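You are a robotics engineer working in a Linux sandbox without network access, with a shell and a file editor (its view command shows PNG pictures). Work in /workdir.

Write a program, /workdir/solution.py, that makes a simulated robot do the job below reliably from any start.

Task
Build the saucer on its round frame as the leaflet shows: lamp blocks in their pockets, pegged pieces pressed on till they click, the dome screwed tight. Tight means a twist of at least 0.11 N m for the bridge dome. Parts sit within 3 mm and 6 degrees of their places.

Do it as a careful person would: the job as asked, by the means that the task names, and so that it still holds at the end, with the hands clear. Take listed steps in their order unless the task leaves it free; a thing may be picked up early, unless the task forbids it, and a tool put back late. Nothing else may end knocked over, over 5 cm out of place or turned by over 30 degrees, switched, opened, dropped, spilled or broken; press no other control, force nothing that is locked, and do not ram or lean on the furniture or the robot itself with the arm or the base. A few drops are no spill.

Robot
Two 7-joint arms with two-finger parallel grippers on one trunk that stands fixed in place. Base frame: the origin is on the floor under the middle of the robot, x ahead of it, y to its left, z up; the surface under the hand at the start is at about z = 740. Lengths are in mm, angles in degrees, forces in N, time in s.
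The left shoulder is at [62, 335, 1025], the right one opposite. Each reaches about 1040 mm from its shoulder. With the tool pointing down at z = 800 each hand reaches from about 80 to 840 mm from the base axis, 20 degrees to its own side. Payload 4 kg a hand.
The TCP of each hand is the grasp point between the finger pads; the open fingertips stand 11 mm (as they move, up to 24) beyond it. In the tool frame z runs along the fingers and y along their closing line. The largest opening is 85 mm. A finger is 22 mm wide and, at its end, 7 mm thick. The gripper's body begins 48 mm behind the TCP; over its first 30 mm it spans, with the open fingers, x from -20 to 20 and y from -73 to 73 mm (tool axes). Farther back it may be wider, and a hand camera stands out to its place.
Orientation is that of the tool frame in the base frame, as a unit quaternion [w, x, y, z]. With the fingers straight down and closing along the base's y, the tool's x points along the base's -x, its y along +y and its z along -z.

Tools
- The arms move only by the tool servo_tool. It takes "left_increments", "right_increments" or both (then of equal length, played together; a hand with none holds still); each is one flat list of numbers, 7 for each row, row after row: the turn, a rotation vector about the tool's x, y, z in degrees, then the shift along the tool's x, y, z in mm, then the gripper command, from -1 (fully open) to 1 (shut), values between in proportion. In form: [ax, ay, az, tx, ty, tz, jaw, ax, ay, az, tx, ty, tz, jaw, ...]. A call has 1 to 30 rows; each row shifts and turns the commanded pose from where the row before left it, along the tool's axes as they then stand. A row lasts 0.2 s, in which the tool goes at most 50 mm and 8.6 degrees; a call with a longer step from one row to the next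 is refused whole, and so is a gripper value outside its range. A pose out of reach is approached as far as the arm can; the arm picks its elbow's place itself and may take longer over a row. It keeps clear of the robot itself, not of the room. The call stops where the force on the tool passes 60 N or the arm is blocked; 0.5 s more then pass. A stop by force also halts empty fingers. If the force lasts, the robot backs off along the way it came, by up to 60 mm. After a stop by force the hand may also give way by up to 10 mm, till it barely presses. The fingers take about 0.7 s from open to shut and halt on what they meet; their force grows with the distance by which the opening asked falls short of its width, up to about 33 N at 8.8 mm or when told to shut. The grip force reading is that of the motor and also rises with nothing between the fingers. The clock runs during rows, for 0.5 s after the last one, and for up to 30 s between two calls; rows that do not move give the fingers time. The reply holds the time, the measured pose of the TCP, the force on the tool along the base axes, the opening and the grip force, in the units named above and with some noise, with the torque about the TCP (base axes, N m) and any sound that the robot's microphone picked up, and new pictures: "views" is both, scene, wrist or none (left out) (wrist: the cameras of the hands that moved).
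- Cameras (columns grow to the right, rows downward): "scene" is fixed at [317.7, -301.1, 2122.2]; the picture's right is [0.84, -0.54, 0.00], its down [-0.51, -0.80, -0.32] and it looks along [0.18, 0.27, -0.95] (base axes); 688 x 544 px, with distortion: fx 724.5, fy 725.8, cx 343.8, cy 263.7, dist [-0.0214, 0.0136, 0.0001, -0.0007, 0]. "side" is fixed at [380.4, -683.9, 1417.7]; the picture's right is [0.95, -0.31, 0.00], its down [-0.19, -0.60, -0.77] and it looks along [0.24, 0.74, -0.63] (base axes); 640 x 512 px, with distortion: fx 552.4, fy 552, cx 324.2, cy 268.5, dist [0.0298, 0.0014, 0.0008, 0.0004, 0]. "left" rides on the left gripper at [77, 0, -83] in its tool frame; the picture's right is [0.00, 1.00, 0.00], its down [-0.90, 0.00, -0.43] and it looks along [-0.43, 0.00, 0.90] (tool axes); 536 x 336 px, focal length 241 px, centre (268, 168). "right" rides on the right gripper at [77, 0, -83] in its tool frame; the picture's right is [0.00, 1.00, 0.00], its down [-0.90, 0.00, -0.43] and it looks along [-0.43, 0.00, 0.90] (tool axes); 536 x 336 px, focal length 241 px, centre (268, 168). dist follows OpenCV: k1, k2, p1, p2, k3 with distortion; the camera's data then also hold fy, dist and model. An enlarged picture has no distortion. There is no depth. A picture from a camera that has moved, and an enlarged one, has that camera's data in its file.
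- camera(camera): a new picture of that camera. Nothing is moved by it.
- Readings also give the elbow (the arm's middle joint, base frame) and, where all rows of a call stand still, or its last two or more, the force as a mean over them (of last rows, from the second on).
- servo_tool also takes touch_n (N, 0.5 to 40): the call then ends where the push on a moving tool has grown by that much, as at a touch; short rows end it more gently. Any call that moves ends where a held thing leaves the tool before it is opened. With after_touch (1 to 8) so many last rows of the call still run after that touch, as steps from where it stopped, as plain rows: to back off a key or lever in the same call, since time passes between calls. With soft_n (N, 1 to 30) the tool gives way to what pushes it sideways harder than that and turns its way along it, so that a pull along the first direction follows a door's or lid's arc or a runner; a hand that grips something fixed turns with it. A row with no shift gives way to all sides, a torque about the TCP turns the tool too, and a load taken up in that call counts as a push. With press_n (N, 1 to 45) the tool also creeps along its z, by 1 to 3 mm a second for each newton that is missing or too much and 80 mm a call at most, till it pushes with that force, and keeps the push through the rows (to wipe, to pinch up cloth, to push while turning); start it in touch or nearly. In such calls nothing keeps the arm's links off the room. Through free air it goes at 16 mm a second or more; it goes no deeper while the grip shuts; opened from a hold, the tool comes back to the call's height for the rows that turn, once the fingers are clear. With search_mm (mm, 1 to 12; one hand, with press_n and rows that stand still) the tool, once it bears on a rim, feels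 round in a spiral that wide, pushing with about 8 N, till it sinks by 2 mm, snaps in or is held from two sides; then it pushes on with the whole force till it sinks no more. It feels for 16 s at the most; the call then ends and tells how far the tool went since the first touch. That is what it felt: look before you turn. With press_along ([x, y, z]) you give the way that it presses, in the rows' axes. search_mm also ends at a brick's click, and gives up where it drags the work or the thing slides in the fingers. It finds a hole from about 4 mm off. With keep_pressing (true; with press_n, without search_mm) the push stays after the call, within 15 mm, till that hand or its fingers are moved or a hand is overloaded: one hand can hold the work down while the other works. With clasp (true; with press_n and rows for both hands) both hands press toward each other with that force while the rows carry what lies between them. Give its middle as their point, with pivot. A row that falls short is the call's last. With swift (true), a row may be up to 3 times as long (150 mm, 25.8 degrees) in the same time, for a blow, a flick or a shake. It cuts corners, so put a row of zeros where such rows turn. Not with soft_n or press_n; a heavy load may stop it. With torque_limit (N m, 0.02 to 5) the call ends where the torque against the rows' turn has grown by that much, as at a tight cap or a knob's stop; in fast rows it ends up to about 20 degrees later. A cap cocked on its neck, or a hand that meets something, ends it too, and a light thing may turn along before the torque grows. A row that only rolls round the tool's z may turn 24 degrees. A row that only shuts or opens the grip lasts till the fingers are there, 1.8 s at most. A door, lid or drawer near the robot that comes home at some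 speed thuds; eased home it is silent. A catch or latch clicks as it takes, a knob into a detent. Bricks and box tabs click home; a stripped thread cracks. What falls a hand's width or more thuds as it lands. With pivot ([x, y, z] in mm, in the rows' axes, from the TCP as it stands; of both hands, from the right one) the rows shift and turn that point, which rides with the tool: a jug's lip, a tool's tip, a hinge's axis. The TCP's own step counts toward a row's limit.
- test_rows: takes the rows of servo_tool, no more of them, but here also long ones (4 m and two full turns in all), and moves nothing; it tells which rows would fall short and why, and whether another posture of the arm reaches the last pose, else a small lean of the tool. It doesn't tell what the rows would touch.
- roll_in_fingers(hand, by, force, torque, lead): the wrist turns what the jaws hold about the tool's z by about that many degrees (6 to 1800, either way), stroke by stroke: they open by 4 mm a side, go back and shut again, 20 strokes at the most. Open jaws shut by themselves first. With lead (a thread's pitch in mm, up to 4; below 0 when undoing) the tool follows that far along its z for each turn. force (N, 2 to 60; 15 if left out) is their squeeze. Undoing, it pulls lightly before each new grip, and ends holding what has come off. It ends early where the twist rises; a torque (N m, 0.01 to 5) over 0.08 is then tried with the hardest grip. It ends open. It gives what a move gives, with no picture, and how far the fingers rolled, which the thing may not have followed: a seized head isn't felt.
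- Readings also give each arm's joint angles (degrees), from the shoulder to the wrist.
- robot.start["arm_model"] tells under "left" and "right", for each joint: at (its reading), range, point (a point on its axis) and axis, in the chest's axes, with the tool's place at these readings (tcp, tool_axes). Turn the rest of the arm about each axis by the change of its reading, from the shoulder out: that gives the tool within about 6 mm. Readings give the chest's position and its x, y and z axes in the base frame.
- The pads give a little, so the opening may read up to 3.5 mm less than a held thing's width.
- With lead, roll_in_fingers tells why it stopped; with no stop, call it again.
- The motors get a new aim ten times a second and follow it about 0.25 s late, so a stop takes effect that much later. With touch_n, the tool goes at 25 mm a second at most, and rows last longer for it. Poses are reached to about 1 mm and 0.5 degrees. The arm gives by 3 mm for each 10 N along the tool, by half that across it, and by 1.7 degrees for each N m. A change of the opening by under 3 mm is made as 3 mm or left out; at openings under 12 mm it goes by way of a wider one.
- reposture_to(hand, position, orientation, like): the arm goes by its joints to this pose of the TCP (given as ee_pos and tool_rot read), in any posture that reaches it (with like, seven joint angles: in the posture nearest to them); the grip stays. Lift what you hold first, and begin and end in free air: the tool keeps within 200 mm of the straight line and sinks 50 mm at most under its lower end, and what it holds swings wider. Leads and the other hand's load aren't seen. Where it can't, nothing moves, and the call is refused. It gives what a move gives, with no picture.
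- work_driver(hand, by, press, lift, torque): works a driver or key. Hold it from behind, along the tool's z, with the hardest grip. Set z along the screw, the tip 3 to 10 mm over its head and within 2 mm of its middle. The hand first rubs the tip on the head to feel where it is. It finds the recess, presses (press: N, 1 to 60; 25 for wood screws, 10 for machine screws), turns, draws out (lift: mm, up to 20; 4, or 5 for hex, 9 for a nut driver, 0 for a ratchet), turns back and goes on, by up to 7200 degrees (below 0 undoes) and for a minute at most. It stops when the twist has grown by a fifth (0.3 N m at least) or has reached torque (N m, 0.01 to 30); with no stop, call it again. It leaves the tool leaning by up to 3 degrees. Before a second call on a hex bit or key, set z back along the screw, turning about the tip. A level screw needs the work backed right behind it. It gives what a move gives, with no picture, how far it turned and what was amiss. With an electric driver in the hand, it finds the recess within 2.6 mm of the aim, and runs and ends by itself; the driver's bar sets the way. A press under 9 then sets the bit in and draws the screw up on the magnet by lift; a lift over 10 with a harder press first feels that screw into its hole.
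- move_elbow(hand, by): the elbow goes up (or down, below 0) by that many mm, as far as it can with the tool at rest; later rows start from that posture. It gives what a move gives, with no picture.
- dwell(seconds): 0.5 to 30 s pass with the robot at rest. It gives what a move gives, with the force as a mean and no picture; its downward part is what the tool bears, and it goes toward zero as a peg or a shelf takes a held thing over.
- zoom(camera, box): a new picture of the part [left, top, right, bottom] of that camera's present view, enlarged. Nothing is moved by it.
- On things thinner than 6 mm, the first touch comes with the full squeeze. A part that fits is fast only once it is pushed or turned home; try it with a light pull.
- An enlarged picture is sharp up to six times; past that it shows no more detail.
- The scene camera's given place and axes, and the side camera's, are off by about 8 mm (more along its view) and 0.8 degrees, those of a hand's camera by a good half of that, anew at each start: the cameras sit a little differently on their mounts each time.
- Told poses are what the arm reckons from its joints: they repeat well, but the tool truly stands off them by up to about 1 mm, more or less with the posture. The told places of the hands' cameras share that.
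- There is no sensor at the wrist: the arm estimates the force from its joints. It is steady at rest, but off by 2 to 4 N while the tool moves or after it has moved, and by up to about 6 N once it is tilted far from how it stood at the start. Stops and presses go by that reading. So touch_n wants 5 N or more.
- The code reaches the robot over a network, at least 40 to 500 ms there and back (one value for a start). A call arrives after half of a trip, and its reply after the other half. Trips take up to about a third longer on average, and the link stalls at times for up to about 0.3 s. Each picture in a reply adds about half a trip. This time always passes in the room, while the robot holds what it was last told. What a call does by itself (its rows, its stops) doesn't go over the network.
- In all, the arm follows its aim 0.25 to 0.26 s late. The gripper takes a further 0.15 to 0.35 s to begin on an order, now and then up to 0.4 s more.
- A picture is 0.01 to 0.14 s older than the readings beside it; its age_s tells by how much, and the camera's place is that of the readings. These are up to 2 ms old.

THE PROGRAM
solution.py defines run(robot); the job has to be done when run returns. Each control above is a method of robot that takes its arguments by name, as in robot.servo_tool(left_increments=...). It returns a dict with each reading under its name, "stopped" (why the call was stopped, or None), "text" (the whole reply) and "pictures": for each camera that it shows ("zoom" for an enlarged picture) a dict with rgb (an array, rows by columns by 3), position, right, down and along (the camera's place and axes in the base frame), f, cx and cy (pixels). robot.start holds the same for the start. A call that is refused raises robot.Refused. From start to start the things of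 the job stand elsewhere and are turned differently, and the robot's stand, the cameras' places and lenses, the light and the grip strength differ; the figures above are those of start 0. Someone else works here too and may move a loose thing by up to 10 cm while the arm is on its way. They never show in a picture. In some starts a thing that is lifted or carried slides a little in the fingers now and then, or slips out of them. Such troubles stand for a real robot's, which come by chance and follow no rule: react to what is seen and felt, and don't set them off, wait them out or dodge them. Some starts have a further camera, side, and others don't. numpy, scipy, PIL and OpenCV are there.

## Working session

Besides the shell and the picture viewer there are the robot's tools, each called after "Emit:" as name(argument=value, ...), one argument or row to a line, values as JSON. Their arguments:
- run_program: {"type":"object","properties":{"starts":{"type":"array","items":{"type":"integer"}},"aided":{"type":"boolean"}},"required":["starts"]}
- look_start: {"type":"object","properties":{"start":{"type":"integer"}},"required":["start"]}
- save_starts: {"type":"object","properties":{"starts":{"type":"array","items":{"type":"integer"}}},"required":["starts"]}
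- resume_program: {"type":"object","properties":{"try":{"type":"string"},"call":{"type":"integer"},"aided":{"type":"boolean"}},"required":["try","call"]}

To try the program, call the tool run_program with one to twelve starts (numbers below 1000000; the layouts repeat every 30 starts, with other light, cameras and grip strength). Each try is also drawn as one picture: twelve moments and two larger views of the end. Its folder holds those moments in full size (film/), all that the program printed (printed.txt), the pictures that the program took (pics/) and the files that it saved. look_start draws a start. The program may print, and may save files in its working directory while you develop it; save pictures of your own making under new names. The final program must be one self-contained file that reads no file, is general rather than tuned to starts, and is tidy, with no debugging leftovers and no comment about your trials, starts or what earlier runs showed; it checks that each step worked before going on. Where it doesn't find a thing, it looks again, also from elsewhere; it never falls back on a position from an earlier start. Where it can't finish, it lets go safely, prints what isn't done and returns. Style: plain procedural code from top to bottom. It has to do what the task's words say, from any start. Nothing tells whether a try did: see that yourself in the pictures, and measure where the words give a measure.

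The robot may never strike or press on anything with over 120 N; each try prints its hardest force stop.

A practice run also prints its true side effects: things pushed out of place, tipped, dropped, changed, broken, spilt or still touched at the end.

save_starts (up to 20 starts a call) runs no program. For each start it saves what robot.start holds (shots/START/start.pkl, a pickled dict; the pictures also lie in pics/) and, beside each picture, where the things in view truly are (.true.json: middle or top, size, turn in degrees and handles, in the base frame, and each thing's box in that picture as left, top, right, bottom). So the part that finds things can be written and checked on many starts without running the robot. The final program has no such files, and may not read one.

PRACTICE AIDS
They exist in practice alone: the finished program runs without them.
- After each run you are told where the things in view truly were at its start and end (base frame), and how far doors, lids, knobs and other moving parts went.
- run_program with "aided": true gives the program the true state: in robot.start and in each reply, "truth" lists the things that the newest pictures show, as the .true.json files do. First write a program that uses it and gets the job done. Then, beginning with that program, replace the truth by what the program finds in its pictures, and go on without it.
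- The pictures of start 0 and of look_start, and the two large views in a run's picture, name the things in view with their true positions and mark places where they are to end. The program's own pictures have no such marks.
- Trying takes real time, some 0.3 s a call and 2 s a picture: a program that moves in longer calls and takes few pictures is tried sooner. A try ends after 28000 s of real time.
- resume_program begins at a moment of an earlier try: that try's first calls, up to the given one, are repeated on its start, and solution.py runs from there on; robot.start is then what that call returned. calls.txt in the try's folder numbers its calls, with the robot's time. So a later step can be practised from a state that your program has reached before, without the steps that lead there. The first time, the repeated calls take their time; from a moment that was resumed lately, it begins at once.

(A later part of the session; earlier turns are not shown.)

```bash
cd /workdir && cat src/70_survey.py
```

```text
# ---------------------------------------------------------------- the table

def mosaic(views, z, hidden=()):
    """The tints of the whole table on a level grid, each from the picture that looks steepest on it.

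    What no picture shows is left blank, and so are hidden things, each given by its points.
    """
    grid = level_grid((200, -720), (1000, 720), 2.0, z)
    values, nearest = np.full(grid.shape, np.nan, np.float32), np.full(grid.shape[:2], np.inf)
    for view in views:
        seen, _, shown = level_view(view, grid, 2.0)
        for points in hidden:
            seen[covered(view, grid, points)] = np.nan
        off = np.where(shown, np.linalg.norm(grid - camera_pose(view)[:3, 3], axis=2), np.inf)
        values[off < nearest] = seen[off < nearest]
        nearest = np.minimum(off, nearest)
    return grid, values


def large_patches(mask, cells):
    labels = ndimage.label(mask)[0]
    return mask & (np.bincount(labels.ravel()) > cells)[labels]


def find_mat(views):
    grid, values = mosaic(views, S["table"] + MAT)
    green = large_patches(ndimage.binary_opening(likeness(values, "mat") > 0.4, iterations=2), 1500)
    if not green.any():
        raise Failed("the mat was not found")
    centre, size, angle = cv2.minAreaRect(grid[green][:, :2].astype(np.float32))
    if abs(wrap(angle, 180)) > 45:
        size, angle = size[::-1], angle + 90
    S["mat"] = {"pose": shift(*centre, S["table"] + MAT) @ yaw(wrap(angle, 180)), "half": np.array(size) / 2 + 1.5}


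def see_mat(views, thing):
    """Measures the mat's edge next to a thing.  The opposite edge stays where it is."""
    mat, hiding = S["mat"], [(solid_of(thing), thing["pose"])]
    solid = build([block([(*mat["half"], -MAT), (*mat["half"], 0)], "mat")], cell=1.2)
    starts = [shift(mm, mm, 0) @ mat["pose"] for mm in (0, -2.5, 2.5)]
    pose, met, _ = max((fit(solid, start, views, (3, 2, 1), (2, 2, 0.3, 0.01, 0.01, 0.02), hiding) for start in starts),
                       key=lambda result: result[1])
    place = apply(inv(mat["pose"]), middle(thing))[:2]
    gone = (inv(mat["pose"]) @ pose)[:2, 3] * (np.abs(place) > mat["half"] - solid_of(thing)["size"] - 15)
    note("mat", met, gone)  # dev
    if met > 0.5:
        mat.update(pose=mat["pose"] @ shift(*gone / 2, 0), half=mat["half"] + np.sign(place) * gone / 2)


def on_mat(points, margin=0.0):
    return (np.abs(apply(inv(S["mat"]["pose"]), points)[..., :2]) < S["mat"]["half"] + margin).all(-1)


def on_frame(points, margin=0.0):
    return np.linalg.norm(points[..., :2] - S["frame"][:2, 3], axis=-1) < 118 + margin


def on_post(point):
    return on_frame(point, 7 - 118)


def solid_of(thing):
    return S["solids"][thing["name"]]


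def middle(thing):
    return apply(thing["pose"], solid_of(thing)["centre"])


def loose_points(ignored=None):
    return [apply(thing["pose"], solid_of(thing)["points"]) for thing in S["loose"] if thing is not ignored]


def obstacles(ignored=None):
    """Points on all that is known to stand on the table, except for one loose thing."""
    points = loose_points(ignored) + [S["leaflet"]]
    if "frame" in S:
        points += [apply(S["frame"], S["solids"]["frame"]["points"][::2]),
                   apply(S["mat"]["pose"], block([(*S["mat"]["half"], 0)], "mat")["rings"][0])]
    return np.concatenate(points)


def find_leaflet(views):
    """Finds the foot of the leaflet behind the mat.  Keeps points on its face, which leans back.

    Unless the bare table shows beside an end, it is taken to go on there to its full width.
    """
    grid, values = mosaic(views, S["table"])
    beyond = apply(inv(S["mat"]["pose"]), grid)[..., 0] > S["mat"]["half"][0] + 20
    paper = ndimage.binary_closing(beyond & (likeness(values, "cream") > 0.3), iterations=2)
    paper = large_patches(ndimage.binary_opening(paper), 900)
    columns = np.nonzero(paper.any(0))[0]
    if len(columns) < 40:
        return
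    foot = grid[paper.argmax(0)[columns], columns]
    lines = [(foot[i], unit(foot[i + len(foot) // 4] - foot[i])) for i in range(0, 3 * len(foot) // 4, 4)]
    near = max((np.abs(np.cross(foot - at, along)[:, 2]) < 4 for at, along in lines), key=np.sum)
    foot = max(np.split(foot[near], np.nonzero(np.diff(foot[near, 1]) > 50)[0] + 1), key=len)
    centre = foot.mean(0)
    along = np.linalg.svd(foot - centre)[2][0]
    along *= np.sign(along[1])
    seen, ends = (foot - centre) @ along, []
    for way, end in ((-1, seen.min()), (1, seen.max())):
        beside = np.linalg.norm(grid - (centre + (end + 30 * way) * along + 12 * np.cross(along, UP)), axis=2) < 10
        bare = (likeness(values[beside], "wood") > 0.3).sum() > 60
        ends.append(end + way * (10 if bare else max(LEAFLET - np.ptp(seen), 10)))
    a, b = np.meshgrid(np.arange(*ends, 8), np.arange(0, 300, 8))
    S["leaflet"] = centre + a.reshape(-1, 1) * along + b.reshape(-1, 1) * apply(turn(25 * along), UP)


def parking(hand):
    return placed(yaw(180) @ DOWN, [340, 400 if hand == "left" else -400, S["table"] + 250])


def park(hand):
    travel(hand, parking(hand), S["table"] + 150, opening=85)
    S["busy"].discard(hand)


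def other_hand(hand):
    return HANDS[hand == "left"]


def use(hand):
    """Takes the other hand out of the way."""
    if other_hand(hand) in S["busy"]:
        park(other_hand(hand))
    S["busy"].add(hand)


def overview(hand, low):
    """Pictures of a hand's half of the table from high above, or from lower down and other places."""
    side, views = 1 if hand == "left" else -1, []
    stations = [(680, side * 230, 400, 25.5), (440, side * 230, 400, 25.5), (400, side * 230, 400, 0)]
    if low:
        x, y = S["mat"]["pose"][:2, 3] if "mat" in S else (520, 0)
        stations = [(x + ahead, y + side * out, 290, 25.5) for out in (70, 330) for ahead in (-190, -30, 130)]
    use(hand)
    for x, y, height, lean in stations:
        camera = placed(yaw(180) @ turn([0, lean, 0]) @ DOWN @ MOUNT, [x, y, S["table"] + height])
        travel(hand, camera @ inv(MOUNT), rest=3, opening=85)
        views += [picture(hand, box) for box in ([0, 10, 290, 192], [246, 10, 536, 192])]
    park(hand)
    return views


def adjust_mount(hand, views):
    """Corrects a camera's mount and the frame's pose together, so that all pictures show the frame in one place."""
    solid, rows, misses = S["solids"]["frame"], [], []
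    for view in views:
        camera = camera_pose(view)
        starts = around(S["frame"], 9) + [shift(far * camera[:3, 2]) @ S["frame"] for far in (-14, 14)]
        pose, met, information = best_fit(solid, starts, [view], (7, 5, 3, 2, 1, 0.5), (10, 10, 10, 1, 1, 2))
        if met < 0.6:
            continue
        centre = apply(pose, solid["centre"])
        lever = np.radians(np.cross(camera[:3, :3].T, centre - camera[:3, 3]).T)
        J = np.block([[camera[:3, :3], lever, -np.eye(3), np.zeros((3, 3))],
                      [np.zeros((3, 3)), camera[:3, :3], np.zeros((3, 3)), -np.eye(3)]])
        noise = np.linalg.inv(information) + np.diag([0.2, 0.2, 0.2, 0.05, 0.05, 0.05]) ** 2
        weigh = np.linalg.cholesky(np.linalg.inv(noise)).T
        rows.append(weigh @ J)
        misses.append(weigh @ np.r_[apply(S["frame"], solid["centre"]) - centre, rotvec(S["frame"] @ inv(pose))])
    count = len(rows)
    rows.append(np.diag(1 / np.array([5, 5, 7, 0.5, 0.5, 0.5, 20, 20, 3, 0.1, 0.1, 5])))
    step = np.linalg.lstsq(np.concatenate(rows), np.concatenate(misses + [np.zeros(12)]), rcond=None)[0]
    note(hand, count, step, (np.concatenate(rows) @ step - np.concatenate(misses + [np.zeros(12)])).std())  # dev
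    S["mount"][hand] = S["mount"][hand] @ shift(step[:3]) @ turn(step[3:6])
    S["frame"] = nudged(solid, S["frame"], step[6:])
    return count


def calibrate(hand):
    """Finds how a hand's camera sits on its mount, from pictures of the frame taken from several sides."""
    aim, views = S["frame"][:3, 3] + 35 * unit((S["arms"][hand]["shoulder"] - S["frame"][:3, 3]) * [1, 1, 0]), []
    for facing, lean, roll, far in ((180, 25.5, 0, 250), (180, -5, 0, 215), (100, 0, 0, 215), (100, 30, 0, 235),
                                    (180, 10, 22, 225), (180, 10, -22, 225), (260, 30, 0, 235), (260, 0, 0, 215)):
        travel(hand, leaned_into_reach(hand, about(aim, [roll, 0, 0]) @ looking(aim, far, facing, lean), aim), rest=3)
        views.append(picture_of(hand, [aim], 85))
        keep("calib", views[-1])  # dev
    park(hand)
    if adjust_mount(hand, views) < 4:
        adjust_mount(hand, views)
    if adjust_mount(hand, views) < 4:
        raise Failed("the frame could not be measured")


def vacant(ignored=None):
    """A test for points of the work area where no known thing lies."""
    things = cKDTree(np.concatenate(loose_points(ignored) + [np.zeros((1, 3))])[:, :2])
    pockets = [apply(S["frame"] @ step["seat"], S["pieces"]["lamp"][0]["rings"][0])
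               for step in S["steps"] if step["name"] == "lamp" and step["done"]]
    fixed = cKDTree(np.concatenate(pockets + [S["leaflet"], np.zeros((1, 3))])[:, :2])

    def test(points):
        behind_front = apply(inv(S["mat"]["pose"]), points)[:, 0] > -S["mat"]["half"][0] - APRON
        return (on_mat(points, WALL - 10) & behind_front & (things.query(points[:, :2], distance_upper_bound=5)[0] > 4)
                & (fixed.query(points[:, :2], distance_upper_bound=10)[0] > 9))

    return test


def forget(thing):
    S["loose"] = [other for other in S["loose"] if other is not thing]


def viewpoints(hand, centre, far, facing):
    """Two tool poses from which a point shows from above and from one side, or none if the hand has no room."""
    poses = []
    for lean in (25.5, -3):
        for roll in (0, 15, -15, 30, -30):
            options = [about(centre, [roll, 0, 0]) @ looking(centre, far, facing + turned, lean)
                       for turned in (0, 60, -60, 100, -100, 180)]
            options = [leaned_into_reach(hand, T, centre) for T in options]
            options = [T for T in options if clearance(T, 85, S["leaflet"]) > 19 and comfortable(hand, T)]
            if options:
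                break
        else:
            return []
        sights = [(T @ MOUNT)[:3, 2] for T in poses + options]
        poses.append(max(options, key=lambda T: min(angle_between(sights[0], (T @ MOUNT)[:3, 2]), 22 * len(poses))))
    return poses


def close_views(thing):
    """Two close pictures of a thing, by the nearer hand if it has room."""
    centre, size = middle(thing), solid_of(thing)["size"]
    lying = thing["name"] in ("lamp", "beacon") and 45 < tilt(thing["pose"]) < 135
    facing = 180 + lying * wrap(heading(thing["pose"][:3, 2]), 180)
    spans = {hand: np.linalg.norm(centre - S["arms"][hand]["shoulder"]) - 90 * (hand in S["busy"]) for hand in HANDS}
    views = []
    for hand in sorted(HANDS, key=spans.get):
        for T in viewpoints(hand, centre, 175 + size / 2, facing):
            use(hand)
            travel(hand, T, S["table"] + 110, rest=3, opening=85)
            views.append(picture_of(hand, [centre], size + 22))
        if views:
            break
    return views


def inspect(thing):
    """Looks at a loose thing closely and brings its pose up to date.  Tells whether it is there."""
    name, solid, centre = thing["name"], solid_of(thing), middle(thing)
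    views = close_views(thing)
    hand = views and views[0]["hand"]  # dev
    free = vacant(thing)
    found = search(name, views, lambda points: free(points) & (np.hypot(*(points - centre)[:, :2].T) < 28), 8, 8)
    score, pose = max(found + [refined(name, thing["pose"], views)], key=lambda entry: entry[0])
    if 0.45 < score < 0.75:
        found = [refined(name, start, views) for start in other_lies(name, pose)]
        note("other lies", score, max(f[0] for f in found))  # dev
        score, pose = max([(score, pose)] + [entry for entry in found if entry[0] > 0.75], key=lambda entry: entry[0])
    keep("inspect", name, views, [(score, pose)] + found)  # dev
    note("inspect", name, hand, score, [round(float(f[0]), 2) for f in found], apply(pose, solid["centre"]), tilt(pose))  # dev
    if score < 0.62:
        return False
    pose = levelled(solid, fit(solid, pose, views, (1, 0.5), (1, 1, 1, 3, 3, 3))[0], 15 if name == "dome" else 5)
    if name in ROUND:
        pose = pose @ yaw(heading(-pose[2, :3]) if tilt(pose) > 3 else -heading(pose[:3, 0]))
    thing["pose"] = pose
    if on_mat(centre, solid["size"] + 12) and not on_mat(centre, -solid["size"]):
        see_mat(views, thing)
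    return True


def missing(name):
    return sum(step["name"] == name for step in steps_left()) - sum(thing["name"] == name for thing in S["loose"])


def find_kind(name, views, fallen, doubted):
    """Adds the things of one name to the loose ones, from the table or from the frame.

    What the pictures leave in doubt is looked at closely.  The places where that showed nothing are added to a list.
    """
    free = vacant()
    found = search(name, views, lambda points: free(points) & (on_frame(points) == fallen), 6 + 4 * missing(name), 4)
    keep("found", name, found)  # dev
    most = len(doubted) + 2
    for score, pose in found:
        thing = {"name": name, "pose": pose, "troubles": 0}
        place = middle(thing)
        if not missing(name) or score < 0.4 or len(doubted) == most:
            break
        if vacant()(place[None])[0] and all(np.linalg.norm(place - other) > 20 for other in doubted):
            if (score > 0.7 and name != "lamp" and not fallen) or inspect(thing):
                S["loose"].append(thing)
                note("found", name, score, middle(thing), tilt(thing["pose"]))  # dev
            else:
                doubted.append(place)


def odd_places(views):
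    """The middles of the patches that are neither mat nor table nor a known thing, the largest first."""
    known = loose_points() + [S["leaflet"], apply(S["frame"], S["solids"]["frame"]["points"])]
    grid, values = mosaic(views, S["table"] + MAT, known)
    odd = (likeness(values, "mat") < 0.05) & (likeness(values, "wood") < 0.05) & on_mat(grid, WALL - 25)
    odd &= apply(inv(S["mat"]["pose"]), grid)[..., 0] > -S["mat"]["half"][0] - 30
    labels, count = ndimage.label(ndimage.binary_closing(ndimage.binary_opening(odd, np.ones((3, 3))), iterations=5))
    patches = sorted((grid[labels == label + 1] for label in range(count)), key=len, reverse=True)
    return [patch.mean(0) for patch in patches]


def find_parts(views):
    """Makes the list of loose things anew: by their shapes, then at odd patches, and last on the frame."""
    S["loose"], doubted = [], {name: [] for name in KIT}
    for name in 2 * KIT:
        if missing(name):
            find_kind(name, views, False, doubted[name])
    for place, name in itertools.product(odd_places(views)[:4], KIT):
        thing = {"name": name, "pose": shift(place - S["solids"][name]["centre"]), "troubles": 0}
        if missing(name) and vacant()(place[None])[0] and inspect(thing):
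            S["loose"].append(thing)
            note("found at odd place", name, middle(thing), tilt(thing["pose"]))  # dev
    for name in KIT:
        if missing(name):
            find_kind(name, views, True, doubted[name])


def find_frame(views):
    """Fits each guess to its own picture, as the cameras may not be measured yet.  It may be off by some ribs."""
    solid, found = S["solids"]["frame"], []
    rough = [(*guess, view) for view in views for guess in guesses("frame", view, lambda points: on_mat(points, -20))]
    for _, pose, view in sorted(rough, key=lambda guess: -guess[0])[:4]:
        starts = [shift(far * unit(pose[:3, 3] - camera_pose(view)[:3, 3])) @ pose for far in (0, -15, 15)]
        pose = max((fit(solid, start, [view], (10, 7, 5, 3, 2, 1), (10, 10, 15, 0.5, 0.5, 5)) for start in starts),
                   key=lambda result: result[1])[0]
        found += [refined("frame", pose @ yaw(56 * ribs), [view], (3, 2, 1)) for ribs in range(-3, 4)]
    score, pose = max(found, key=lambda entry: entry[0], default=(0, None))
    if score < 0.5:
        raise Failed("the frame was not found")
    note("found frame", score, pose[:3, 3], heading(pose[:3, 0]), max([0] + [f[0] for f in found if distance(f[1], pose)[1] > 20]))  # dev
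    S["frame"] = shift(*pose[:2, 3], S["table"] + MAT) @ yaw(heading(pose[:3, 0]))


def look_over(low=False):
    """Finds the frame and all loose things again."""
    views = overview("left", low) + overview("right", low)
    keep("survey", [dict(v) for v in views])  # dev
    find_frame(views)
    find_parts(views)


def survey(low):
    """The first look at the table, in which the cameras' mounts are measured too."""
    views = overview("left", low) + overview("right", low)
    keep("survey", [dict(v) for v in views])  # dev
    S["cast"] = {hand: colour_cast([view for view in views if view["hand"] == hand]) for hand in HANDS}
    find_mat(views)
    find_frame(views)
    for hand in HANDS:
        calibrate(hand)
    S["table"] = S["frame"][2, 3] - MAT
    for view in views:
        view.pop("plans", None)
    find_mat(views)
    find_leaflet(views)
    find_parts(views)
```

```bash
cd /workdir && cat src/75_plan.py
```

```text
# ---------------------------------------------------------------- planning a grip

def kind(name):
    return name.split()[-1]


def grips_about(axes, width, leans, offsets, depths, cost):
    """Grips in a thing's own frame that close along the y of the given axes.

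    The fingers come down their z, tipped by each lean and set off sideways by each offset, and end by
    each depth beyond their origin.  The cost is a function of these three.
    """
    hand = DOWN @ shift(0, 0, -fingertip(width))
    return [{"pose": axes @ turn([0, lean, 0]) @ shift(offset, 0, -depth) @ yaw(flip) @ hand,
             "width": width, "cost": cost(lean, offset, depth)}
            for lean in leans for offset in offsets for depth in depths for flip in (0, 180)]


def seating_grips(name):
    """The grips with which a thing can be put in its place."""
    round_about = range(0, 180, 15)
    places = {  # the lowest place for the fingertips, the closing line, the width, the cost
        "lamp": [((x, 0, 6), 90, 9, abs(x)) for x in (0, -6, 6)],
        "board": [((0, 0, 12), 90, 16, 0)],
        "panel": [(polar(94.1, a, 2), a, 45.8, abs(a) / 2) for a in (0, -7, 7, -14, 14)],
        "hull": [(polar(48.4, a, 16.5), a, 45.2, abs(a) / 3) for a in (0, -12, 12, -24, 24)],
        "wedge": [((86, 0, 26), 90, 26, 0)],
        "tower": [((0, 0, 29.3), a, 54, 0) for a in round_about],
        "dome": [((0, 0, 2.5), a, 32, 0) for a in round_about],
        "beacon": [((0, 0, 3), a, 13.6, 0) for a in round_about]}[kind(name)]
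    most = {"dome": 0, "tower": 10, "lamp": 30, "wedge": 25}.get(name, 20)
    grips = []
    for point, closing, width, cost in places:
        for lean in range(-most, most + 1, 5):
            raised = (3 if name in ROUND else 9) * abs(np.sin(np.radians(lean)))
            grips += grips_about(shift(point + raised * UP) @ yaw(closing - 90), width, [lean], [0], [0],
                                 lambda *_: cost + abs(lean))
    return grips


@functools.cache
def holding_grips(name):
    """Further grips, which do for turning a thing over or bringing it nearer."""
    flat, ends, shallow = turn([90, 0, 0]), yaw(90), (3, 1.5, 0, -1.5)
    places = {  # the middle of what is gripped with its closing line as y, the width, the depths, half the faces there
        "lamp": [(shift(0, 0, 6) @ axes, width, shallow, face)
                 for axes, width, face in ((np.eye(4), 9, (12, 6)), (ends, 24, (4.5, 6)), (flat, 12.4, (12, 4.5)))],
        "beacon": [(shift(0, 0, 6.2) @ yaw(a), 13.6, shallow, (2.5, 6)) for a in range(0, 180, 30)]
        + [(shift(0, 0, 6.2) @ flat, 12.5, shallow, (5, 5))],
        "dome": [(shift(0, 0, 4.6) @ yaw(a), 32, shallow, (3.5, 4.6)) for a in range(0, 180, 30)],
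        "tower": [(shift(0, 0, 18) @ yaw(a), 54, (4, -4), None) for a in range(0, 180, 30)],
        "board": [(shift(0, 0, 9) @ yaw(a), 46, (5, 2), None) for a in range(0, 180, 30)],
        "panel": [(yaw(a) @ shift(94.1, 0, 5) @ ends, 45.8, (2, 0, -2), None) for a in (0, -10, 10, -18, 18)],
        "hull": [(yaw(a) @ shift(48.4, 0, 13) @ ends, 45.2, (4, -2), None) for a in (0, -20, 20, -40, 40)],
        "wedge": [(shift(50, 0, 14), 25, (6, 2, -2), None), (shift(52, 0, 13.8) @ flat, 27.5, (6, 3, 0), None)]}
    grips = []
    for axes, width, depths, face in places[kind(name)]:
        most = int(max(face) + 9) // 3 * 3 if face else 0

        def cost(lean, offset, depth):
            return max(12, width - 44) + abs(wrap(lean, 90)) / 2 + abs(offset) + 3 * (depths[0] - depth)

        some = grips_about(axes, width, range(0, 360, 10), range(-most, most + 1, 3), depths, cost)
        grips += [grip for grip in some if not face or pad_area(grip, axes, face) > 18]
    return grips


def pad_area(grip, axes, face):
    """How many square millimetres of a face lie under a finger's pad."""
    x, z = np.meshgrid(*(np.arange(0.5 - half, half) for half in face))
    points = apply(inv(grip["pose"]) @ axes, np.stack([x, 0 * x, z], -1))
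    return ((np.abs(points[..., 0]) < 11) & (points[..., 2] < fingertip(grip["width"]))).sum()


def clearance(T, opening, points):
    """The least distance of the hand from some points, up to 20."""
    local = apply(inv(T), points)
    local = local[(np.abs(local[:, :2]) < [125, 100]).all(1) & (local[:, 2] < 45)]
    least = 20.0
    for low, high in gripper_boxes(opening):
        outside = np.maximum(np.maximum(low - local, local - high), 0)
        least = min(least, np.sqrt((outside ** 2).sum(1).min(initial=400)))
    return least


def headroom(T, opening):
    """The height of the hand over the mat or the table, with some to spare for all but the fingertips."""
    boxes = gripper_boxes(opening)
    corners = np.stack([boxes[:, corner, [0, 1, 2]] for corner in np.ndindex(2, 2, 2)], 1).reshape(-1, 3)
    corners = corners @ np.swapaxes(T[..., :3, :3], -1, -2) + T[..., None, :3, 3]
    return (corners[..., 2] - support(corners) - 5 * (np.arange(corners.shape[-2]) >= 16)).min(-1)


def can_reach(hand, T):
    return within_reach(hand, T, 6) & within_reach(hand, shift(0, 0, 50) @ T) & (T[..., 2, 2] < -0.4)


def arm_line(hand, q):
    """Points along the middle of an arm, from its foot to its hand."""
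    T, points, _ = forward(hand, q)
    corners = np.array([points[1] * [1, 1, 0] + S["table"] * UP, *points[[1, 3, 5]], apply(T, [0, 0, -50])])
    return np.concatenate([np.linspace(a, b, 8) for a, b in zip(corners, corners[1:])])


def comfortable(hand, T):
    """Whether the arm can hold the tool at T with its joints clear of their ends, off the wall and the parked arm."""
    q = posture(hand, T)
    if q is None or joint_room(hand, q) < 6:
        return False
    points = np.concatenate([arm_line(hand, q)[16:], apply(T, [[60, 0, -130]])])
    return (apply(inv(S["mat"]["pose"]), points)[:, 1].max() < S["mat"]["half"][1] + WALL - 80
            and np.linalg.norm(points[:, None] - S["parked"][other_hand(hand)], axis=2).min() > 175)


def effort(hand, T):
    """A cost for a tool pose.  It is low near the shoulder, upright and with the camera turned away from the robot."""
    far = np.linalg.norm(T[..., :3, 3] - S["arms"][hand]["shoulder"], axis=-1)
    return far / 100 + (T[..., 0, 0] < 0) + np.degrees(np.arccos(np.clip(-T[..., 2, 2], -1, 1))) / 5


def opening_for(thing, grip, points):
    """The opening with which the fingers can come down around a thing, or None."""
    T, width = thing["pose"] @ grip["pose"], grip["width"]
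    for spare in (16, 9, 6):
        opening = min(width + spare, 85)
        if min(headroom(T, opening), headroom(T, width)) > 1.2:
            if clearance(grip["pose"], opening, solid_of(thing)["points"]) > 1.5:
                if min(clearance(T, opening, points), clearance(T, width, points)) > spare / 6:
                    return opening
    return None


def pick_options(thing, grips, goals=None):
    """The grips and hands that reach a thing and one of its goals, the cheapest first."""
    picks = thing["pose"] @ np.array([grip["pose"] for grip in grips])
    widths = np.array([grip["width"] for grip in grips])
    clear, options = picks[:, 2, 2] < -0.4, []
    for width in np.unique(widths):
        clear[clear & (widths == width)] = headroom(picks[clear & (widths == width)], width + 6) > 0.8
    for hand in HANDS:
        for number in np.nonzero(clear & can_reach(hand, picks))[0]:
            grip, puts = grips[number], [0.0] if goals is None else put_costs(hand, grips[number], goals)
            cost = grip["cost"] + effort(hand, picks[number]) + np.min(puts, initial=np.inf)
            options.append((cost, {**grip, "hand": hand}))
    return [way for cost, way in sorted(options, key=lambda option: option[0]) if cost < np.inf]


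def can_pick(thing, way, points):
    T = thing["pose"] @ way["pose"]
    if any(mm < 2.5 and degrees < 8 for mm, degrees in (distance(T, failed) for failed in S["bad_grips"])):
        return False
    way["opening"] = opening_for(thing, way, points)
    return way["opening"] is not None and comfortable(way["hand"], T)


def put_costs(hand, grip, goals):
    poses, costs = goals
    puts = poses @ grip["pose"]
    able = can_reach(hand, puts)
    able[able] = headroom(puts[able], grip["width"]) > 1.2
    return np.where(able, costs + effort(hand, puts), np.inf)


def can_put(way, goals, points, margin):
    """Gives a way the cheapest of the goals at which the hand has room to open.  Tells whether there is one."""
    costs = put_costs(way["hand"], way, goals)
    for number in np.argsort(costs)[:min(np.isfinite(costs).sum(), 16)]:
        put = goals[0][number] @ way["pose"]
        if clearance(put, way["width"] + 6, points) > margin and comfortable(way["hand"], put):
            way["goal"] = goals[0][number]
            return True
    return False


def best_way(thing, grips, goals, margin):
    """The cheapest way to take a thing to one of some goals, or None."""
    points = obstacles(thing)
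    for way in pick_options(thing, grips, goals):
        if can_pick(thing, way, points) and can_put(way, goals, points, margin):
            return way
    return None


def seat_goals(step):
    """The poses that count as a thing's place, with their costs."""
    spins = range(0, 360, 30) if step["name"] in ROUND else (0, 180) if step["name"] == "lamp" else (0,)
    return np.array([S["frame"] @ step["seat"] @ yaw(spin) for spin in spins]), np.zeros(len(spins))


def free_spots(thing):
    """A few roomy places on the mat that both hands reach well, each with a cost."""
    size, half = solid_of(thing)["size"], S["mat"]["half"]
    grid = apply(S["mat"]["pose"], level_grid(size + 12 - half, half - size - 12, 10, 0.0).reshape(-1, 3))
    taken = np.concatenate(loose_points(thing) + [apply(S["frame"], S["solids"]["frame"]["points"])])
    room = cKDTree(taken[:, :2]).query(grid[:, :2])[0] - size
    far = np.max([np.hypot(*(grid - S["arms"][hand]["shoulder"])[:, :2].T) for hand in HANDS], 0)
    costs = np.maximum(35 - room, 0) + np.maximum(far - 620, 0) / 5 + np.linalg.norm(grid - middle(thing), axis=1) / 50
    costs += 10 * ~on_mat(grid, -size - 30) + np.where(room < 8, np.inf, 0)
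    spots = []
    while len(spots) < 4 and np.isfinite(costs).any():
        spots.append((grid[np.argmin(costs)], costs.min()))
        costs[np.linalg.norm(grid - spots[-1][0], axis=1) < 50] = np.inf
    return spots


def rests(name):
    """The ways to set a thing down, with their costs: first upright, then those that are a step towards it.

    A small thing may be let go at a lean from which it settles by itself.
    """
    if name not in ("lamp", "beacon"):
        leans = (10, -10, 20, -20) if name in ("dome", "board") else (8, -8)
        return [[(np.eye(4), 0)], [(turn(axis * lean), abs(lean)) for axis in np.eye(3)[:2] for lean in leans]]
    axes = np.eye(3)[:2] if name == "lamp" else np.eye(3)[1:2]
    upright = [(turn(axis * lean), abs(lean) / 2) for axis in axes for lean in (0, -10, 10, -20, 20, -25, 25)]
    sideways = [(turn(axes[0] * side * (90 + lean)), lean / 2) for side in (1, -1) for lean in (0, 10, 20, 30)]
    return [upright, sideways, [(turn([180, 0, 0]), 0)]]


def spot_goals(thing, lies):
    """Poses at which a thing may be set down on the mat, with their costs."""
    solid, poses, costs = solid_of(thing), [], []
    for spot, spot_cost in free_spots(thing):
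        for lie, cost in lies:
            pose = lie @ shift(-solid["centre"])
            pose = shift(0, 0, -apply(pose, solid["points"])[:, 2].min()) @ pose
            poses += [shift(spot) @ yaw(spin) @ pose for spin in range(0, 360, 30)]
            costs += [spot_cost + cost] * 12
    return np.reshape(poses, (-1, 4, 4)), np.array(costs)


def meeting_pose(thing, give, take):
    """A pose in the air at which one hand can pass a thing to the other, or None."""
    side = 1 if take["hand"] == "left" else -1
    place = apply(take["goal"], solid_of(thing)["centre"]) * [1, 1, 0] + (S["table"] + 170) * UP
    options = []
    for lean, turned, spin in itertools.product((20, 35, 50, 65, 80), (0, 25, 50), range(0, 360, 20)):
        pose = yaw(side * turned) @ turn([-side * lean, 0, 0]) @ yaw(spin) @ DOWN @ inv(take["pose"])
        pose = placed(pose @ shift(solid_of(thing)["centre"]), place) @ shift(-solid_of(thing)["centre"])
        giver = pose @ give["pose"]
        if giver[2, 2] < 0.05 and side * giver[1, 2] > 0.3 and giver[0, 2] > -0.1:
            options.append((effort(give["hand"], giver) + effort(take["hand"], pose @ take["pose"]), pose))
    points = obstacles(thing)
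    for _, pose in sorted(options, key=lambda option: option[0])[:30]:
        poses = [(way["hand"], pose @ way["pose"] @ shift(0, 0, back)) for way in (give, take) for back in (0, -70)]
        if all(headroom(T, 85) > 20 and clearance(T, 85, points) > 19 and comfortable(hand, T) for hand, T in poses):
            return pose
    return None


def passing_ways(thing):
    """Two ways: one hand lifts a thing that lies the wrong way up, the other takes it over and sets it upright."""
    points, goals = obstacles(thing), spot_goals(thing, rests(thing["name"])[0])
    gives = (way for way in pick_options(thing, holding_grips(thing["name"])) if can_pick(thing, way, points))
    for give in itertools.islice(gives, 25):
        giver = apply(give["pose"], np.concatenate([hand_points(give["width"]), hand_points(give["width"] + 12)]))
        for grip in sorted(seating_grips(thing["name"]), key=lambda grip: grip["cost"])[:12]:
            take = {**grip, "hand": other_hand(give["hand"]), "opening": grip["width"] + 14}
            if clearance(take["pose"], take["opening"], giver) > 5 and can_put(take, goals, points, 3):
                give["goal"] = meeting_pose(thing, give, take)
                if give["goal"] is not None:
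                    return [give, take]
    return None


def detour(thing):
    """The ways that bring a thing which can't go straight to its place into a better lie, or None."""
    name = thing["name"]
    for lies in rests(name):
        way = best_way(thing, seating_grips(name) + holding_grips(name), spot_goals(thing, lies), 3)
        if way:
            return [way]
    return passing_ways(thing)


def sliding_way(thing):
    """A hand, its pose on top of a thing that is hemmed in, and the stroke that gives the thing the most room."""
    centre, points, known = middle(thing), apply(thing["pose"], solid_of(thing)["points"]), obstacles(thing)
    top = points[np.hypot(*(points - centre)[:, :2].T) < 10, 2].max()
    others, free = cKDTree(known[:, :2]), vacant(thing)

    def room(stroke):
        return np.sqrt(others.query((points + stroke)[:, :2])[0].clip(0, 20)).mean()

    strokes = [polar(12, angle) for angle in range(0, 360, 30)]
    strokes = [stroke for stroke in strokes if room(stroke) > room(0) and free(centre + 2 * stroke[None])[0]]
    for stroke, ahead in itertools.product(sorted(strokes, key=room, reverse=True), (0, 3, 6)):
        spot = np.array([*(centre + ahead * unit(stroke))[:2], top])
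        tips = [shift(spot) @ yaw(heading(stroke) + side) @ DOWN @ shift(0, 0, -fingertip(0)) for side in (90, -90)]
        options = [(hand, leaned_into_reach(hand, T, spot, 30)) for hand in HANDS for T in tips]
        for hand, T in sorted(options, key=lambda option: effort(*option)):
            if headroom(T, 0) > 0 and clearance(T, 0, known) > 1 and comfortable(hand, shift(stroke) @ T):
                return hand, T, stroke
    raise Failed("no way to grip it was found")
```

```bash
cd /workdir && cat src/80_handle.py src/85_build.py
```

```text
# ---------------------------------------------------------------- taking and carrying

def from_picture(view, goal):
    """The pose to aim at so that the tool gets to a goal worked out from the latest picture."""
    return S["aim"][view["hand"]] @ inv(view["tool"]) @ goal


def squeeze(hand, opening):
    S["opening"][hand] = opening
    send(hand, still(3))


def back_off(hand, opening, far=45):
    squeeze(hand, opening)
    move(hand, [S["aim"][hand] @ shift(0, 0, -far)], step=15, rest=2)


def grasp(thing, way):
    """Closes the fingers on a thing, after a last look from just before it."""
    hand, solid = way["hand"], solid_of(thing)
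    before = thing["pose"] @ way["pose"] @ shift(0, 0, -45)
    travel(hand, before, S["table"] + 100, rest=3, opening=way["opening"])
    if distance(tool(hand), before)[0] > 10:
        S["bad_grips"].append(thing["pose"] @ way["pose"])
        raise Failed("the hand did not get there")
    view = picture_of(hand, apply(thing["pose"], solid["points"]), 10)
    if thing is S["held"]:
        pose, met, _ = fit(solid, thing["pose"], [view], (5, 3, 2, 1, 0.5), (3, 3, 3, 2, 2, 2))
    else:
        pose, met, _ = best_fit(solid, around(thing["pose"], 2), [view], (2, 1, 0.5), (2, 2, 1.2, 0.5, 0.5, 3))
    keep("pregrasp", thing["name"], view, pose)  # dev
    note("pregrasp", hand, way["cost"], way["opening"], 180 - tilt(tool(hand)), met, apply(pose, solid["centre"]) - middle(thing))  # dev
    if met < 0.45:
        raise Failed("it is no longer where it was")
    thing["pose"] = pose
    goal = from_picture(view, pose @ way["pose"])
    move(hand, [goal @ shift(0, 0, -32)])
    move(hand, [goal], step=10, rest=2, touch_n=7)
    note("down", S["reply"]["stopped"], tool(hand)[:3, 3] - goal[:3, 3], force(hand))  # dev
    blocked = S["reply"]["stopped"] and distance(tool(hand), goal)[0] > 2
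    if not blocked:
        squeeze(hand, 0)
    note("gap", gap(hand), way["width"], force(hand))  # dev
    if blocked or abs(gap(hand) - way["width"]) > 3.5:
        back_off(hand, way["opening"])
        S["bad_grips"].append(pose @ way["pose"])
        raise Failed("the fingers met something" if blocked else "the fingers missed it")
    forget(thing)
    thing.update(hand=hand, held=inv(way["pose"]), width=gap(hand))
    S["held"] = thing


def check_grip(thing):
    if gap(thing["hand"]) < thing["width"] - 4:
        S["held"] = None
        S["loose"].append(thing)
        raise Failed("it slipped out of the fingers")


def slid(name, pose, axis):
    """A pose, and others to which a thing may have slid from there: an arc along itself, the rest along an axis."""
    slides = (0, -4, 4, -8, 8)
    if kind(name) in ("panel", "hull"):
        return [pose @ yaw(np.degrees(mm / np.hypot(*S["solids"][name]["centre"][:2]))) for mm in slides]
    spun = [pose @ yaw(angle) for angle in (-7, 7, -14, 14)] if name == "board" else []
    return [shift(mm * axis) @ pose for mm in slides] + spun


def fit_held(name, held, view):
    """Fits a thing that may have slid along the pads, sunk between them or turned about the closing line."""
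    T, solid = view["tool"], S["solids"][name]
    pitches = (-8, 8, -16, 16, -24, 24) if solid["size"] < 20 else (-8, 8)
    starts = [T @ shift(0, 0, down) @ about([0, 0, 18], [0, pitch, 0]) @ pose
              for pose in slid(name, held, np.eye(3)[0])
              for down, pitch in [(0, 0), (4, 0)] + [(1.5, pitch) for pitch in pitches]]
    return best_fit(solid, starts, [view], (2.5, 1.5, 1, 0.5), (2, 1, 2, 2, 4, 2), axes=T)[:2]


def see_held(thing, points=(), margin=8):
    """Measures how a thing sits in the fingers.  Gives the picture, which also takes in some other points."""
    hand, solid = thing["hand"], solid_of(thing)
    check_grip(thing)
    points = np.concatenate([apply(tool(hand) @ thing["held"], solid["points"]), np.reshape(points, (-1, 3))])
    view = picture_of(hand, points, margin)
    pose, met = fit_held(thing["name"], thing["held"], view)
    T = view["tool"]  # dev
    keep("lifted", thing["name"], view, inv(T) @ pose)  # dev
    note("held", gap(hand), met, apply(inv(T) @ pose, solid["centre"]) - apply(thing["held"], solid["centre"]), rotvec(inv(T) @ pose @ inv(thing["held"])))  # dev
    if met < (0.3 if solid["size"] < 15 else 0.5):
        raise Failed("it can't be made out in the fingers")
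    thing["held"] = inv(view["tool"]) @ pose
    return view


def pick_up(thing, way):
    thing["back"] = thing["pose"]
    use(way["hand"])
    grasp(thing, way)


def frame_height(thing, rises):
    """How high the frame stands under a gripped thing.  It is looked for at some rises over its place."""
    hand, solid = thing["hand"], S["solids"]["frame"]
    pose = tool(hand) @ thing["held"]
    view = picture_of(hand, apply(pose, solid_of(thing)["points"]), 40)
    starts = [shift(0, 0, rise) @ S["frame"] for rise in rises]
    frame = best_fit(solid, starts, [view], (4, 3, 2, 1), (3, 3, 6, 3, 3, 1), [(solid_of(thing), pose)])[0]
    note("follows", apply(frame @ inv(S["frame"]), middle(thing)) - middle(thing))  # dev
    return apply(frame @ inv(S["frame"]), middle(thing))[2]


def lift(thing):
    """Raises a gripped thing, and tells whether it came.  One that takes the frame along is taken down again."""
    hand, low = thing["hand"], S["aim"][thing["hand"]]
    if on_frame(middle(thing)):
        before = frame_height(thing, [0])
        move(hand, [shift(0, 0, 12) @ low], step=3, rest=3)
        if frame_height(thing, [0, 5, 10]) > before + 1.7:
            move(hand, [low], step=3, rest=2)
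            return False
    move(hand, [shift(0, 0, 30) @ low], step=15, rest=2)
    see_held(thing)
    return True


def carry(thing, goal):
    """Takes a held thing to a pose, passing over what lies between."""
    hand, load = thing["hand"], apply(thing["held"], solid_of(thing)["points"][::3])
    T = goal @ inv(thing["held"])
    hang = max(-apply(placed(A, 0), load)[:, 2].min() for A in (S["aim"][hand], T))
    travel(hand, T, S["table"] + MAT + 30 + hang, load, step=30, rest=3)
    check_grip(thing)


def unload(hand):
    """Takes back the push that the arm has stored up."""
    for _ in range(4):
        load = force(hand) * (np.abs(force(hand)) > 5)
        if not load.any():
            break
        send(hand, [np.r_[0, 0, 0, load * [0.1, 0.1, 0.15] @ tool(hand)[:3, :3]]] * 2 + still(1))
    S["aim"][hand] = tool(hand)


def release(thing):
    """Opens the fingers a little and draws them back.  The thing counts as loose where it then lies."""
    hand = thing["hand"]
    thing["pose"] = tool(hand) @ thing["held"]
    S["held"] = None
    S["loose"].append(thing)
    back_off(hand, max(gap(hand), thing["width"] + 7))


def lower(thing, goal):
    """Lowers a held thing till it touches, and lets it go."""
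    hand = thing["hand"]
    T = goal @ inv(thing["held"])
    T = shift(0, 0, max(1 - headroom(T, gap(hand)), -0.5)) @ T
    move(hand, [S["aim"][hand] @ inv(tool(hand)) @ T], step=3, rest=2, touch_n=6)
    note("lowered", S["reply"]["stopped"], tool(hand)[:3, 3] - T[:3, 3], force(hand), 180 - tilt(T), tilt(goal))  # dev
    release(thing)


def pass_over(thing, give, take):
    """Holds a thing out to the other hand, which takes it."""
    carry(thing, give["goal"])
    thing["pose"] = see_held(thing)["tool"] @ thing["held"]
    S["busy"].add(take["hand"])
    travel(take["hand"], thing["pose"] @ take["pose"] @ shift(0, 0, -90), S["table"] + 200, opening=take["opening"])
    try:
        grasp(thing, take)
    except Failed:
        back_off(take["hand"], take["opening"])
        park(take["hand"])
        raise
    back_off(give["hand"], give["width"] + 12, far=80)
    park(give["hand"])
    see_held(thing)


def slide(thing):
    """Draws a thing a little way along under the shut fingers."""
    hand, T, stroke = sliding_way(thing)
    use(hand)
    travel(hand, shift(0, 0, 15) @ T, S["table"] + 100, rest=3, opening=0)
    move(hand, [shift(0, 0, -4) @ T], step=2, rest=1, touch_n=5)
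    note("slide", hand, stroke, 180 - tilt(T), S["reply"]["stopped"], tool(hand)[:3, 3] - T[:3, 3], force(hand))  # dev
    move(hand, [shift(stroke) @ S["aim"][hand]], step=2, rest=1, press_n=6, press_along=(-T[2, :3]).tolist())
    note("slid", S["reply"]["stopped"], tool(hand)[:3, 3] - T[:3, 3], force(hand))  # dev
    move(hand, [shift(0, 0, 40) @ tool(hand)], step=10, rest=1)
    thing["pose"] = shift(stroke) @ thing["pose"]


def rearrange(thing):
    """Sets a thing down anew, or at least slides it clear, so that it can be gripped for its place."""
    ways = detour(thing)
    if not ways:
        return slide(thing)
    note("detour", [(w["hand"], w["width"], round(w["cost"], 1), w["goal"][:3, 3].round().tolist(), round(tilt(w["goal"]))) for w in ways])  # dev
    pick_up(thing, ways[0])
    if not lift(thing):
        release(thing)
        raise Failed("it is stuck")
    if len(ways) > 1:
        pass_over(thing, *ways)
    thing["back"] = ways[-1]["goal"]
    carry(thing, shift(0, 0, 15) @ thing["back"])
    see_held(thing)
    lower(thing, thing["back"])


def let_go():
    """After a trouble: what is still in the hand is set down on a free spot, or else where it came from."""
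    thing = S["held"]
    if thing and attempt(check_grip, thing):
        way = {"hand": thing["hand"], "pose": inv(thing["held"]), "width": thing["width"], "goal": thing["back"]}
        for lies in rests(thing["name"]):
            if can_put(way, spot_goals(thing, lies), obstacles(), 3):
                break
        attempt(carry, thing, shift(0, 0, 15) @ way["goal"])
        if S["held"]:
            attempt(lower, thing, way["goal"])


# ---------------------------------------------------------------- putting things in their places

# how high over its place a thing is lined up
RISE = {"lamp": 8, "board": 49, "panel": 10, "hull": 18, "wedge": 32, "tower": 49, "dome": 12, "beacon": 12}
PEGGED = ("board", "panel", "hull", "wedge", "beacon")
TWIST = 0.22  # N m, twice what counts as tight, since the arm only estimates it


def nearest_seat(step, pose):
    """A thing's place, turned to suit its pose as far as its shape leaves that free."""
    name, seat = step["name"], S["frame"] @ step["seat"]
    spin = heading((inv(seat) @ pose)[:3, 0])
    return seat @ yaw(spin if name in ROUND else 180 * (abs(spin) > 90 and name == "lamp"))


def off_seat(step, pose):
    """How far a thing's middle lies beside its place and above it, and by how much it is turned."""
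    target, centre = nearest_seat(step, pose), solid_of(step)["centre"]
    miss = apply(pose, centre) - apply(target, centre)
    return np.hypot(*miss[:2]), miss[2], distance(pose, target)[1]


def see_frame(views, thing, pose):
    """Brings the frame's pose up to date from pictures in which a thing hides a part of it."""
    solid, hiding = S["solids"]["frame"], [(solid_of(thing), pose)]
    frame, met, _ = fit(solid, S["frame"], views, (3, 2, 1, 0.5), (2, 2, 0.7, 0.1, 0.1, 0.5), hiding)
    if met < 0.7:
        frame, met, _ = best_fit(solid, around(frame, 6), views, (5, 3, 2, 1, 0.5), (5, 5, 0.7, 0.1, 0.1, 3), hiding)
    keep("align", thing["name"], views, pose, frame)  # dev
    note("frame", met, frame[:3, 3] - S["frame"][:3, 3], heading(frame[:3, 0]))  # dev
    if met < 0.6:
        S["doubt"] = True
        raise Failed("the frame is no longer where it was")
    S["frame"] = shift(frame[:3, 3]) @ yaw(heading(frame[:3, 0]))


def align(thing, step):
    """Lines a held thing up over its place, seeing both in one picture.  Gives the pose to aim at for the place."""
    name, hand, solid = thing["name"], thing["hand"], solid_of(thing)
    rise, drop = RISE[kind(name)], 0 if kind(name) in PEGGED else 1.5
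    for _ in range(4):
        view = see_held(thing, apply(S["frame"] @ step["seat"], solid["points"]), 35 if solid["size"] < 30 else 15)
        pose = view["tool"] @ thing["held"]
        see_frame([view], thing, pose)
        T = nearest_seat(step, pose) @ inv(thing["held"])
        room = clearance(shift(0, 0, drop) @ T, gap(hand), obstacles())
        note("room", room, within_reach(hand, T), 180 - tilt(T))  # dev
        if room < 0.2 or not within_reach(hand, T) or name == "dome" and tilt(T) < 177:
            raise Failed("it does not lie right in the fingers")
        beside, above, turned = off_seat(step, pose)
        note("align", beside, above, turned)  # dev
        goal = from_picture(view, T)
        if beside < 1 and abs(above - rise) < 2 and turned < 1.5:
            break
        move(hand, [shift(0, 0, rise) @ goal], step=8, rest=3)
    return goal


def push(hand, newtons, rows=12, **options):
    send(hand, still(rows), press_n=newtons, press_along=(-tool(hand)[2, :3]).tolist(), **options)
    note("press", newtons, [l for l in S["reply"]["text"].splitlines() if "went" in l or "heard" in l], force(hand), gap(hand), S["reply"]["time"])  # dev
    unload(hand)


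def clicked():
    return any("snap" in sound or "click" in sound for sound in S["heard"])


def feel_in(hand, newtons, height):
    """Pushes down and feels round for the hole, till a click, till the tool is under a height or sinks no more."""
    for _ in range(3):
        before = tool(hand)[2, 3]
        push(hand, newtons, rows=5, search_mm=3)
        if clicked() or not height < tool(hand)[2, 3] < before - 2:
            break


def turn_dome(thing, degrees, torque):
    """Turns the dome by a few strokes and tells what stopped them, if anything.

    The open fingers, which tend to climb, first go back to just over the tower.
    """
    hand = thing["hand"]
    if gap(hand) > thing["width"] + 4:
        height = (S["frame"] @ seat_of("dome"))[2, 3] + 3 + fingertip(thing["width"])
        move(hand, [shift(*thing["pose"][:2, 3], height) @ yaw(heading(tool(hand)[:3, 1]) - 90) @ DOWN], step=5, rest=1)
    reply = call("roll_in_fingers", hand=hand, by=degrees, force=20, torque=torque, lead=float(np.sign(degrees)))
    S["aim"][hand], S["opening"][hand] = tool(hand), gap(hand)
    note("roll", [l for l in reply["text"].splitlines() if not l.startswith(("left", "right", "chest"))], tool(hand)[:3, 3] - (S["frame"] @ seat_of("dome"))[:3, 3] - fingertip(32) * UP, gap(hand))  # dev
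    if gap(hand) < thing["width"] - 4:
        squeeze(hand, thing["width"] + 16)
    return reply["stopped"] or ""


def screw(thing):
    """Screws the dome down till the twist is there twice in a row.  The fingers end open."""
    stops = 0
    for _ in range(12):
        stops = stops + 1 if "twist" in turn_dome(thing, 320, TWIST) else 0
        if stops == 2:
            return
    release(thing)
    raise Failed("it did not get tight")


def unscrew(thing):
    for _ in range(6):
        if turn_dome(thing, -320, 3 * TWIST):
            break
    squeeze(thing["hand"], 0)


def insert(thing, step):
    """Lowers a held thing into its place.  A pegged one is pressed till it clicks, the dome is screwed on."""
    name, hand = thing["name"], thing["hand"]
    pegged = kind(name) in PEGGED
    slack = 3.5 if pegged else 7 if name == "dome" else 2.7  # how high it may stand once it has found its way in
    for _ in range(3):
        goal = align(thing, step)
        low = shift(tool(hand)[:3, 3] - S["aim"][hand][:3, 3]) @ goal
        S["heard"].clear()
        move(hand, [shift(0, 0, -1.5) @ goal], step=2, rest=2, touch_n=6)
        note("touch", S["reply"]["stopped"] is not None, tool(hand)[:3, 3] - low[:3, 3], force(hand), S["heard"], S["reply"]["time"])  # dev
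        check_grip(thing)
        if not clicked() if pegged else tool(hand)[2, 3] > low[2, 3] + slack - 0.3:
            feel_in(hand, 20 if pegged else 10, low[2, 3] + slack)
        sunk_in = distance(tool(hand), low)[0] < slack
        if pegged and sunk_in and not clicked():
            push(hand, 30)
        note("end", tool(hand)[:3, 3] - low[:3, 3])  # dev
        thing["pose"] = tool(hand) @ thing["held"]
        if clicked() if pegged else sunk_in:
            return screw(thing) if name == "dome" else None
        if not lift(thing):
            return drive_home(thing, step)
        if S["popped"]:
            raise Failed("something has come off the frame")
        move(hand, [shift(0, 0, RISE[kind(name)]) @ goal], step=8, rest=3)
    raise Failed("it would not go home")


def drive_home(thing, step):
    """Finishes a gripped thing that already holds on the frame."""
    beside, _, turned = off_seat(step, thing["pose"])
    if thing["name"] == "dome" and on_post(middle(thing)):
        screw(thing)
    elif beside < 4 and turned < 8:
        push(thing["hand"], 30)
    else:
        release(thing)
        raise Failed("it is stuck")


def sits(step, pose):
    beside, above, turned = off_seat(step, pose)
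    note("sits", beside, above, turned)  # dev
    return beside < 2 and abs(above) < 2.2 and turned < 4


def seated(thing, step, views, sure):
    """Whether some pictures show a thing in its place, with at least a given share of its edges."""
    target = nearest_seat(step, thing["pose"])
    starts = slid(thing["name"], target, target[:3, 0]) + [thing["pose"], shift(0, 0, 5) @ target]
    pose, met, _ = best_fit(solid_of(thing), starts, views, (3, 2, 1, 0.5), (3, 3, 3, 5, 5, 5),
                            [(S["solids"]["frame"], S["frame"])])
    see_frame(views, thing, pose)
    note("placed", met, len(views))  # dev
    return sits(step, pose) and met > sure


def confirm_seat(thing, step):
    if not seated(thing, step, close_views(thing), 0.6):
        raise Failed("it does not sit right")


def check_seat(thing, step):
    """Looks whether a thing that has been let go sits in its place, and from two more sides if in doubt."""
    hand, solid = thing["hand"], solid_of(thing)
    squeeze(hand, 85)
    view = picture_of(hand, apply(S["frame"] @ step["seat"], solid["points"]), 35 if solid["size"] < 30 else 20)
    if not seated(thing, step, [view], 0.85):
        confirm_seat(thing, step)


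def locate(name):
    """The loose thing of a name that is best to begin with, freshly looked at."""
    for again in range(3):
        if again or S["doubt"]:
            look_over(low=again > 1)
            S["doubt"] = False
        things = [thing for thing in S["loose"] if thing["name"] == name]
        if things:
            thing = min(things, key=lambda t: 100 * t["troubles"] + tilt(t["pose"]) + 200 * ~on_frame(middle(t)))
            if inspect(thing):
                return thing
    raise Failed("it was not found")


def advance(thing, step):
    """Brings a thing into its place, or at least into a better lie.  Tells whether it is in place."""
    name = thing["name"]
    if sits(step, thing["pose"]) and (step["fast"] or name in ("lamp", "tower")):
        return True
    way = best_way(thing, seating_grips(name), seat_goals(step), 0.7)
    if not way:
        rearrange(thing)
        return False
    pick_up(thing, way)
    threaded = name == "dome" and on_post(middle(thing))
    if threaded and step["fast"]:
        unscrew(thing)
        threaded = False
    step["fast"] = False
    if not threaded and lift(thing):
        carry(thing, shift(0, 0, RISE[kind(name)] + 12) @ way["goal"])
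        insert(thing, step)
    else:
        drive_home(thing, step)
    step["fast"] = True
    release(thing)
    check_seat(thing, step)
    return True


def mark(step, done):
    """Notes whether a step is done, and makes the frame's solid anew with all that sits on it."""
    step["done"], S["bad_grips"] = done, []
    parts = [part for step in S["steps"] if step["done"] for part in moved(step["seat"], *S["pieces"][step["name"]])]
    S["solids"]["frame"] = build(S["pieces"]["frame"] + parts)


def install(step):
    """One try at a step of the leaflet."""
    thing = None
    step["chances"] -= 1
    try:
        thing = locate(step["name"])
        if advance(thing, step):
            forget(thing)
            mark(step, True)
    except (Failed, np.linalg.LinAlgError) as trouble:
        print(f"{step['name']}: {trouble}")
        let_go()
        if thing:
            thing["troubles"] += 1
            S["doubt"] |= thing["troubles"] % 3 == 0
        else:
            step["chances"] -= 4


def review():
    """Looks at the pegged pieces that show.  One that has come off is to be done again."""
    S["popped"] = False
    hidden = all(step["name"] != "tower" for step in steps_left())
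    for step in S["steps"]:
        if step["done"] and kind(step["name"]) in PEGGED and not (hidden and step["name"] == "board"):
            mark(step, False)
            mark(step, attempt(confirm_seat, {"name": step["name"], "pose": S["frame"] @ step["seat"]}, step))


def begin(robot):
    S.clear()
    S.update(robot=robot, reply=dict(robot.start), table=740.0, leaflet=np.zeros((0, 3)), steps=steps(), loose=[],
             heard=[], held=None, doubt=False, popped=False, busy=set(HANDS), opening=dict.fromkeys(HANDS, 85),
             mount=dict.fromkeys(HANDS, MOUNT), aim={}, parked={}, bad_grips=[])
    read_arms(robot.start)
    for hand in HANDS:
        S["aim"][hand], S["parked"][hand] = tool(hand), arm_line(hand, posture(hand, parking(hand)))
    make_solids()


def run(robot):
    begin(robot)
    if attempt(survey, False) or attempt(survey, True):
        while steps_left() and steps_left()[0]["chances"] > 0:
            checkpoint(steps_left()[0])  # dev
            install(steps_left()[0])
            if S["popped"]:
                review()
        finale()  # dev
    for hand in sorted(S["busy"]):
        attempt(park, hand)
    left = [step["name"] for step in steps_left()]
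    print("Not done: " + ", ".join(left) if left else "The saucer is built.")
```

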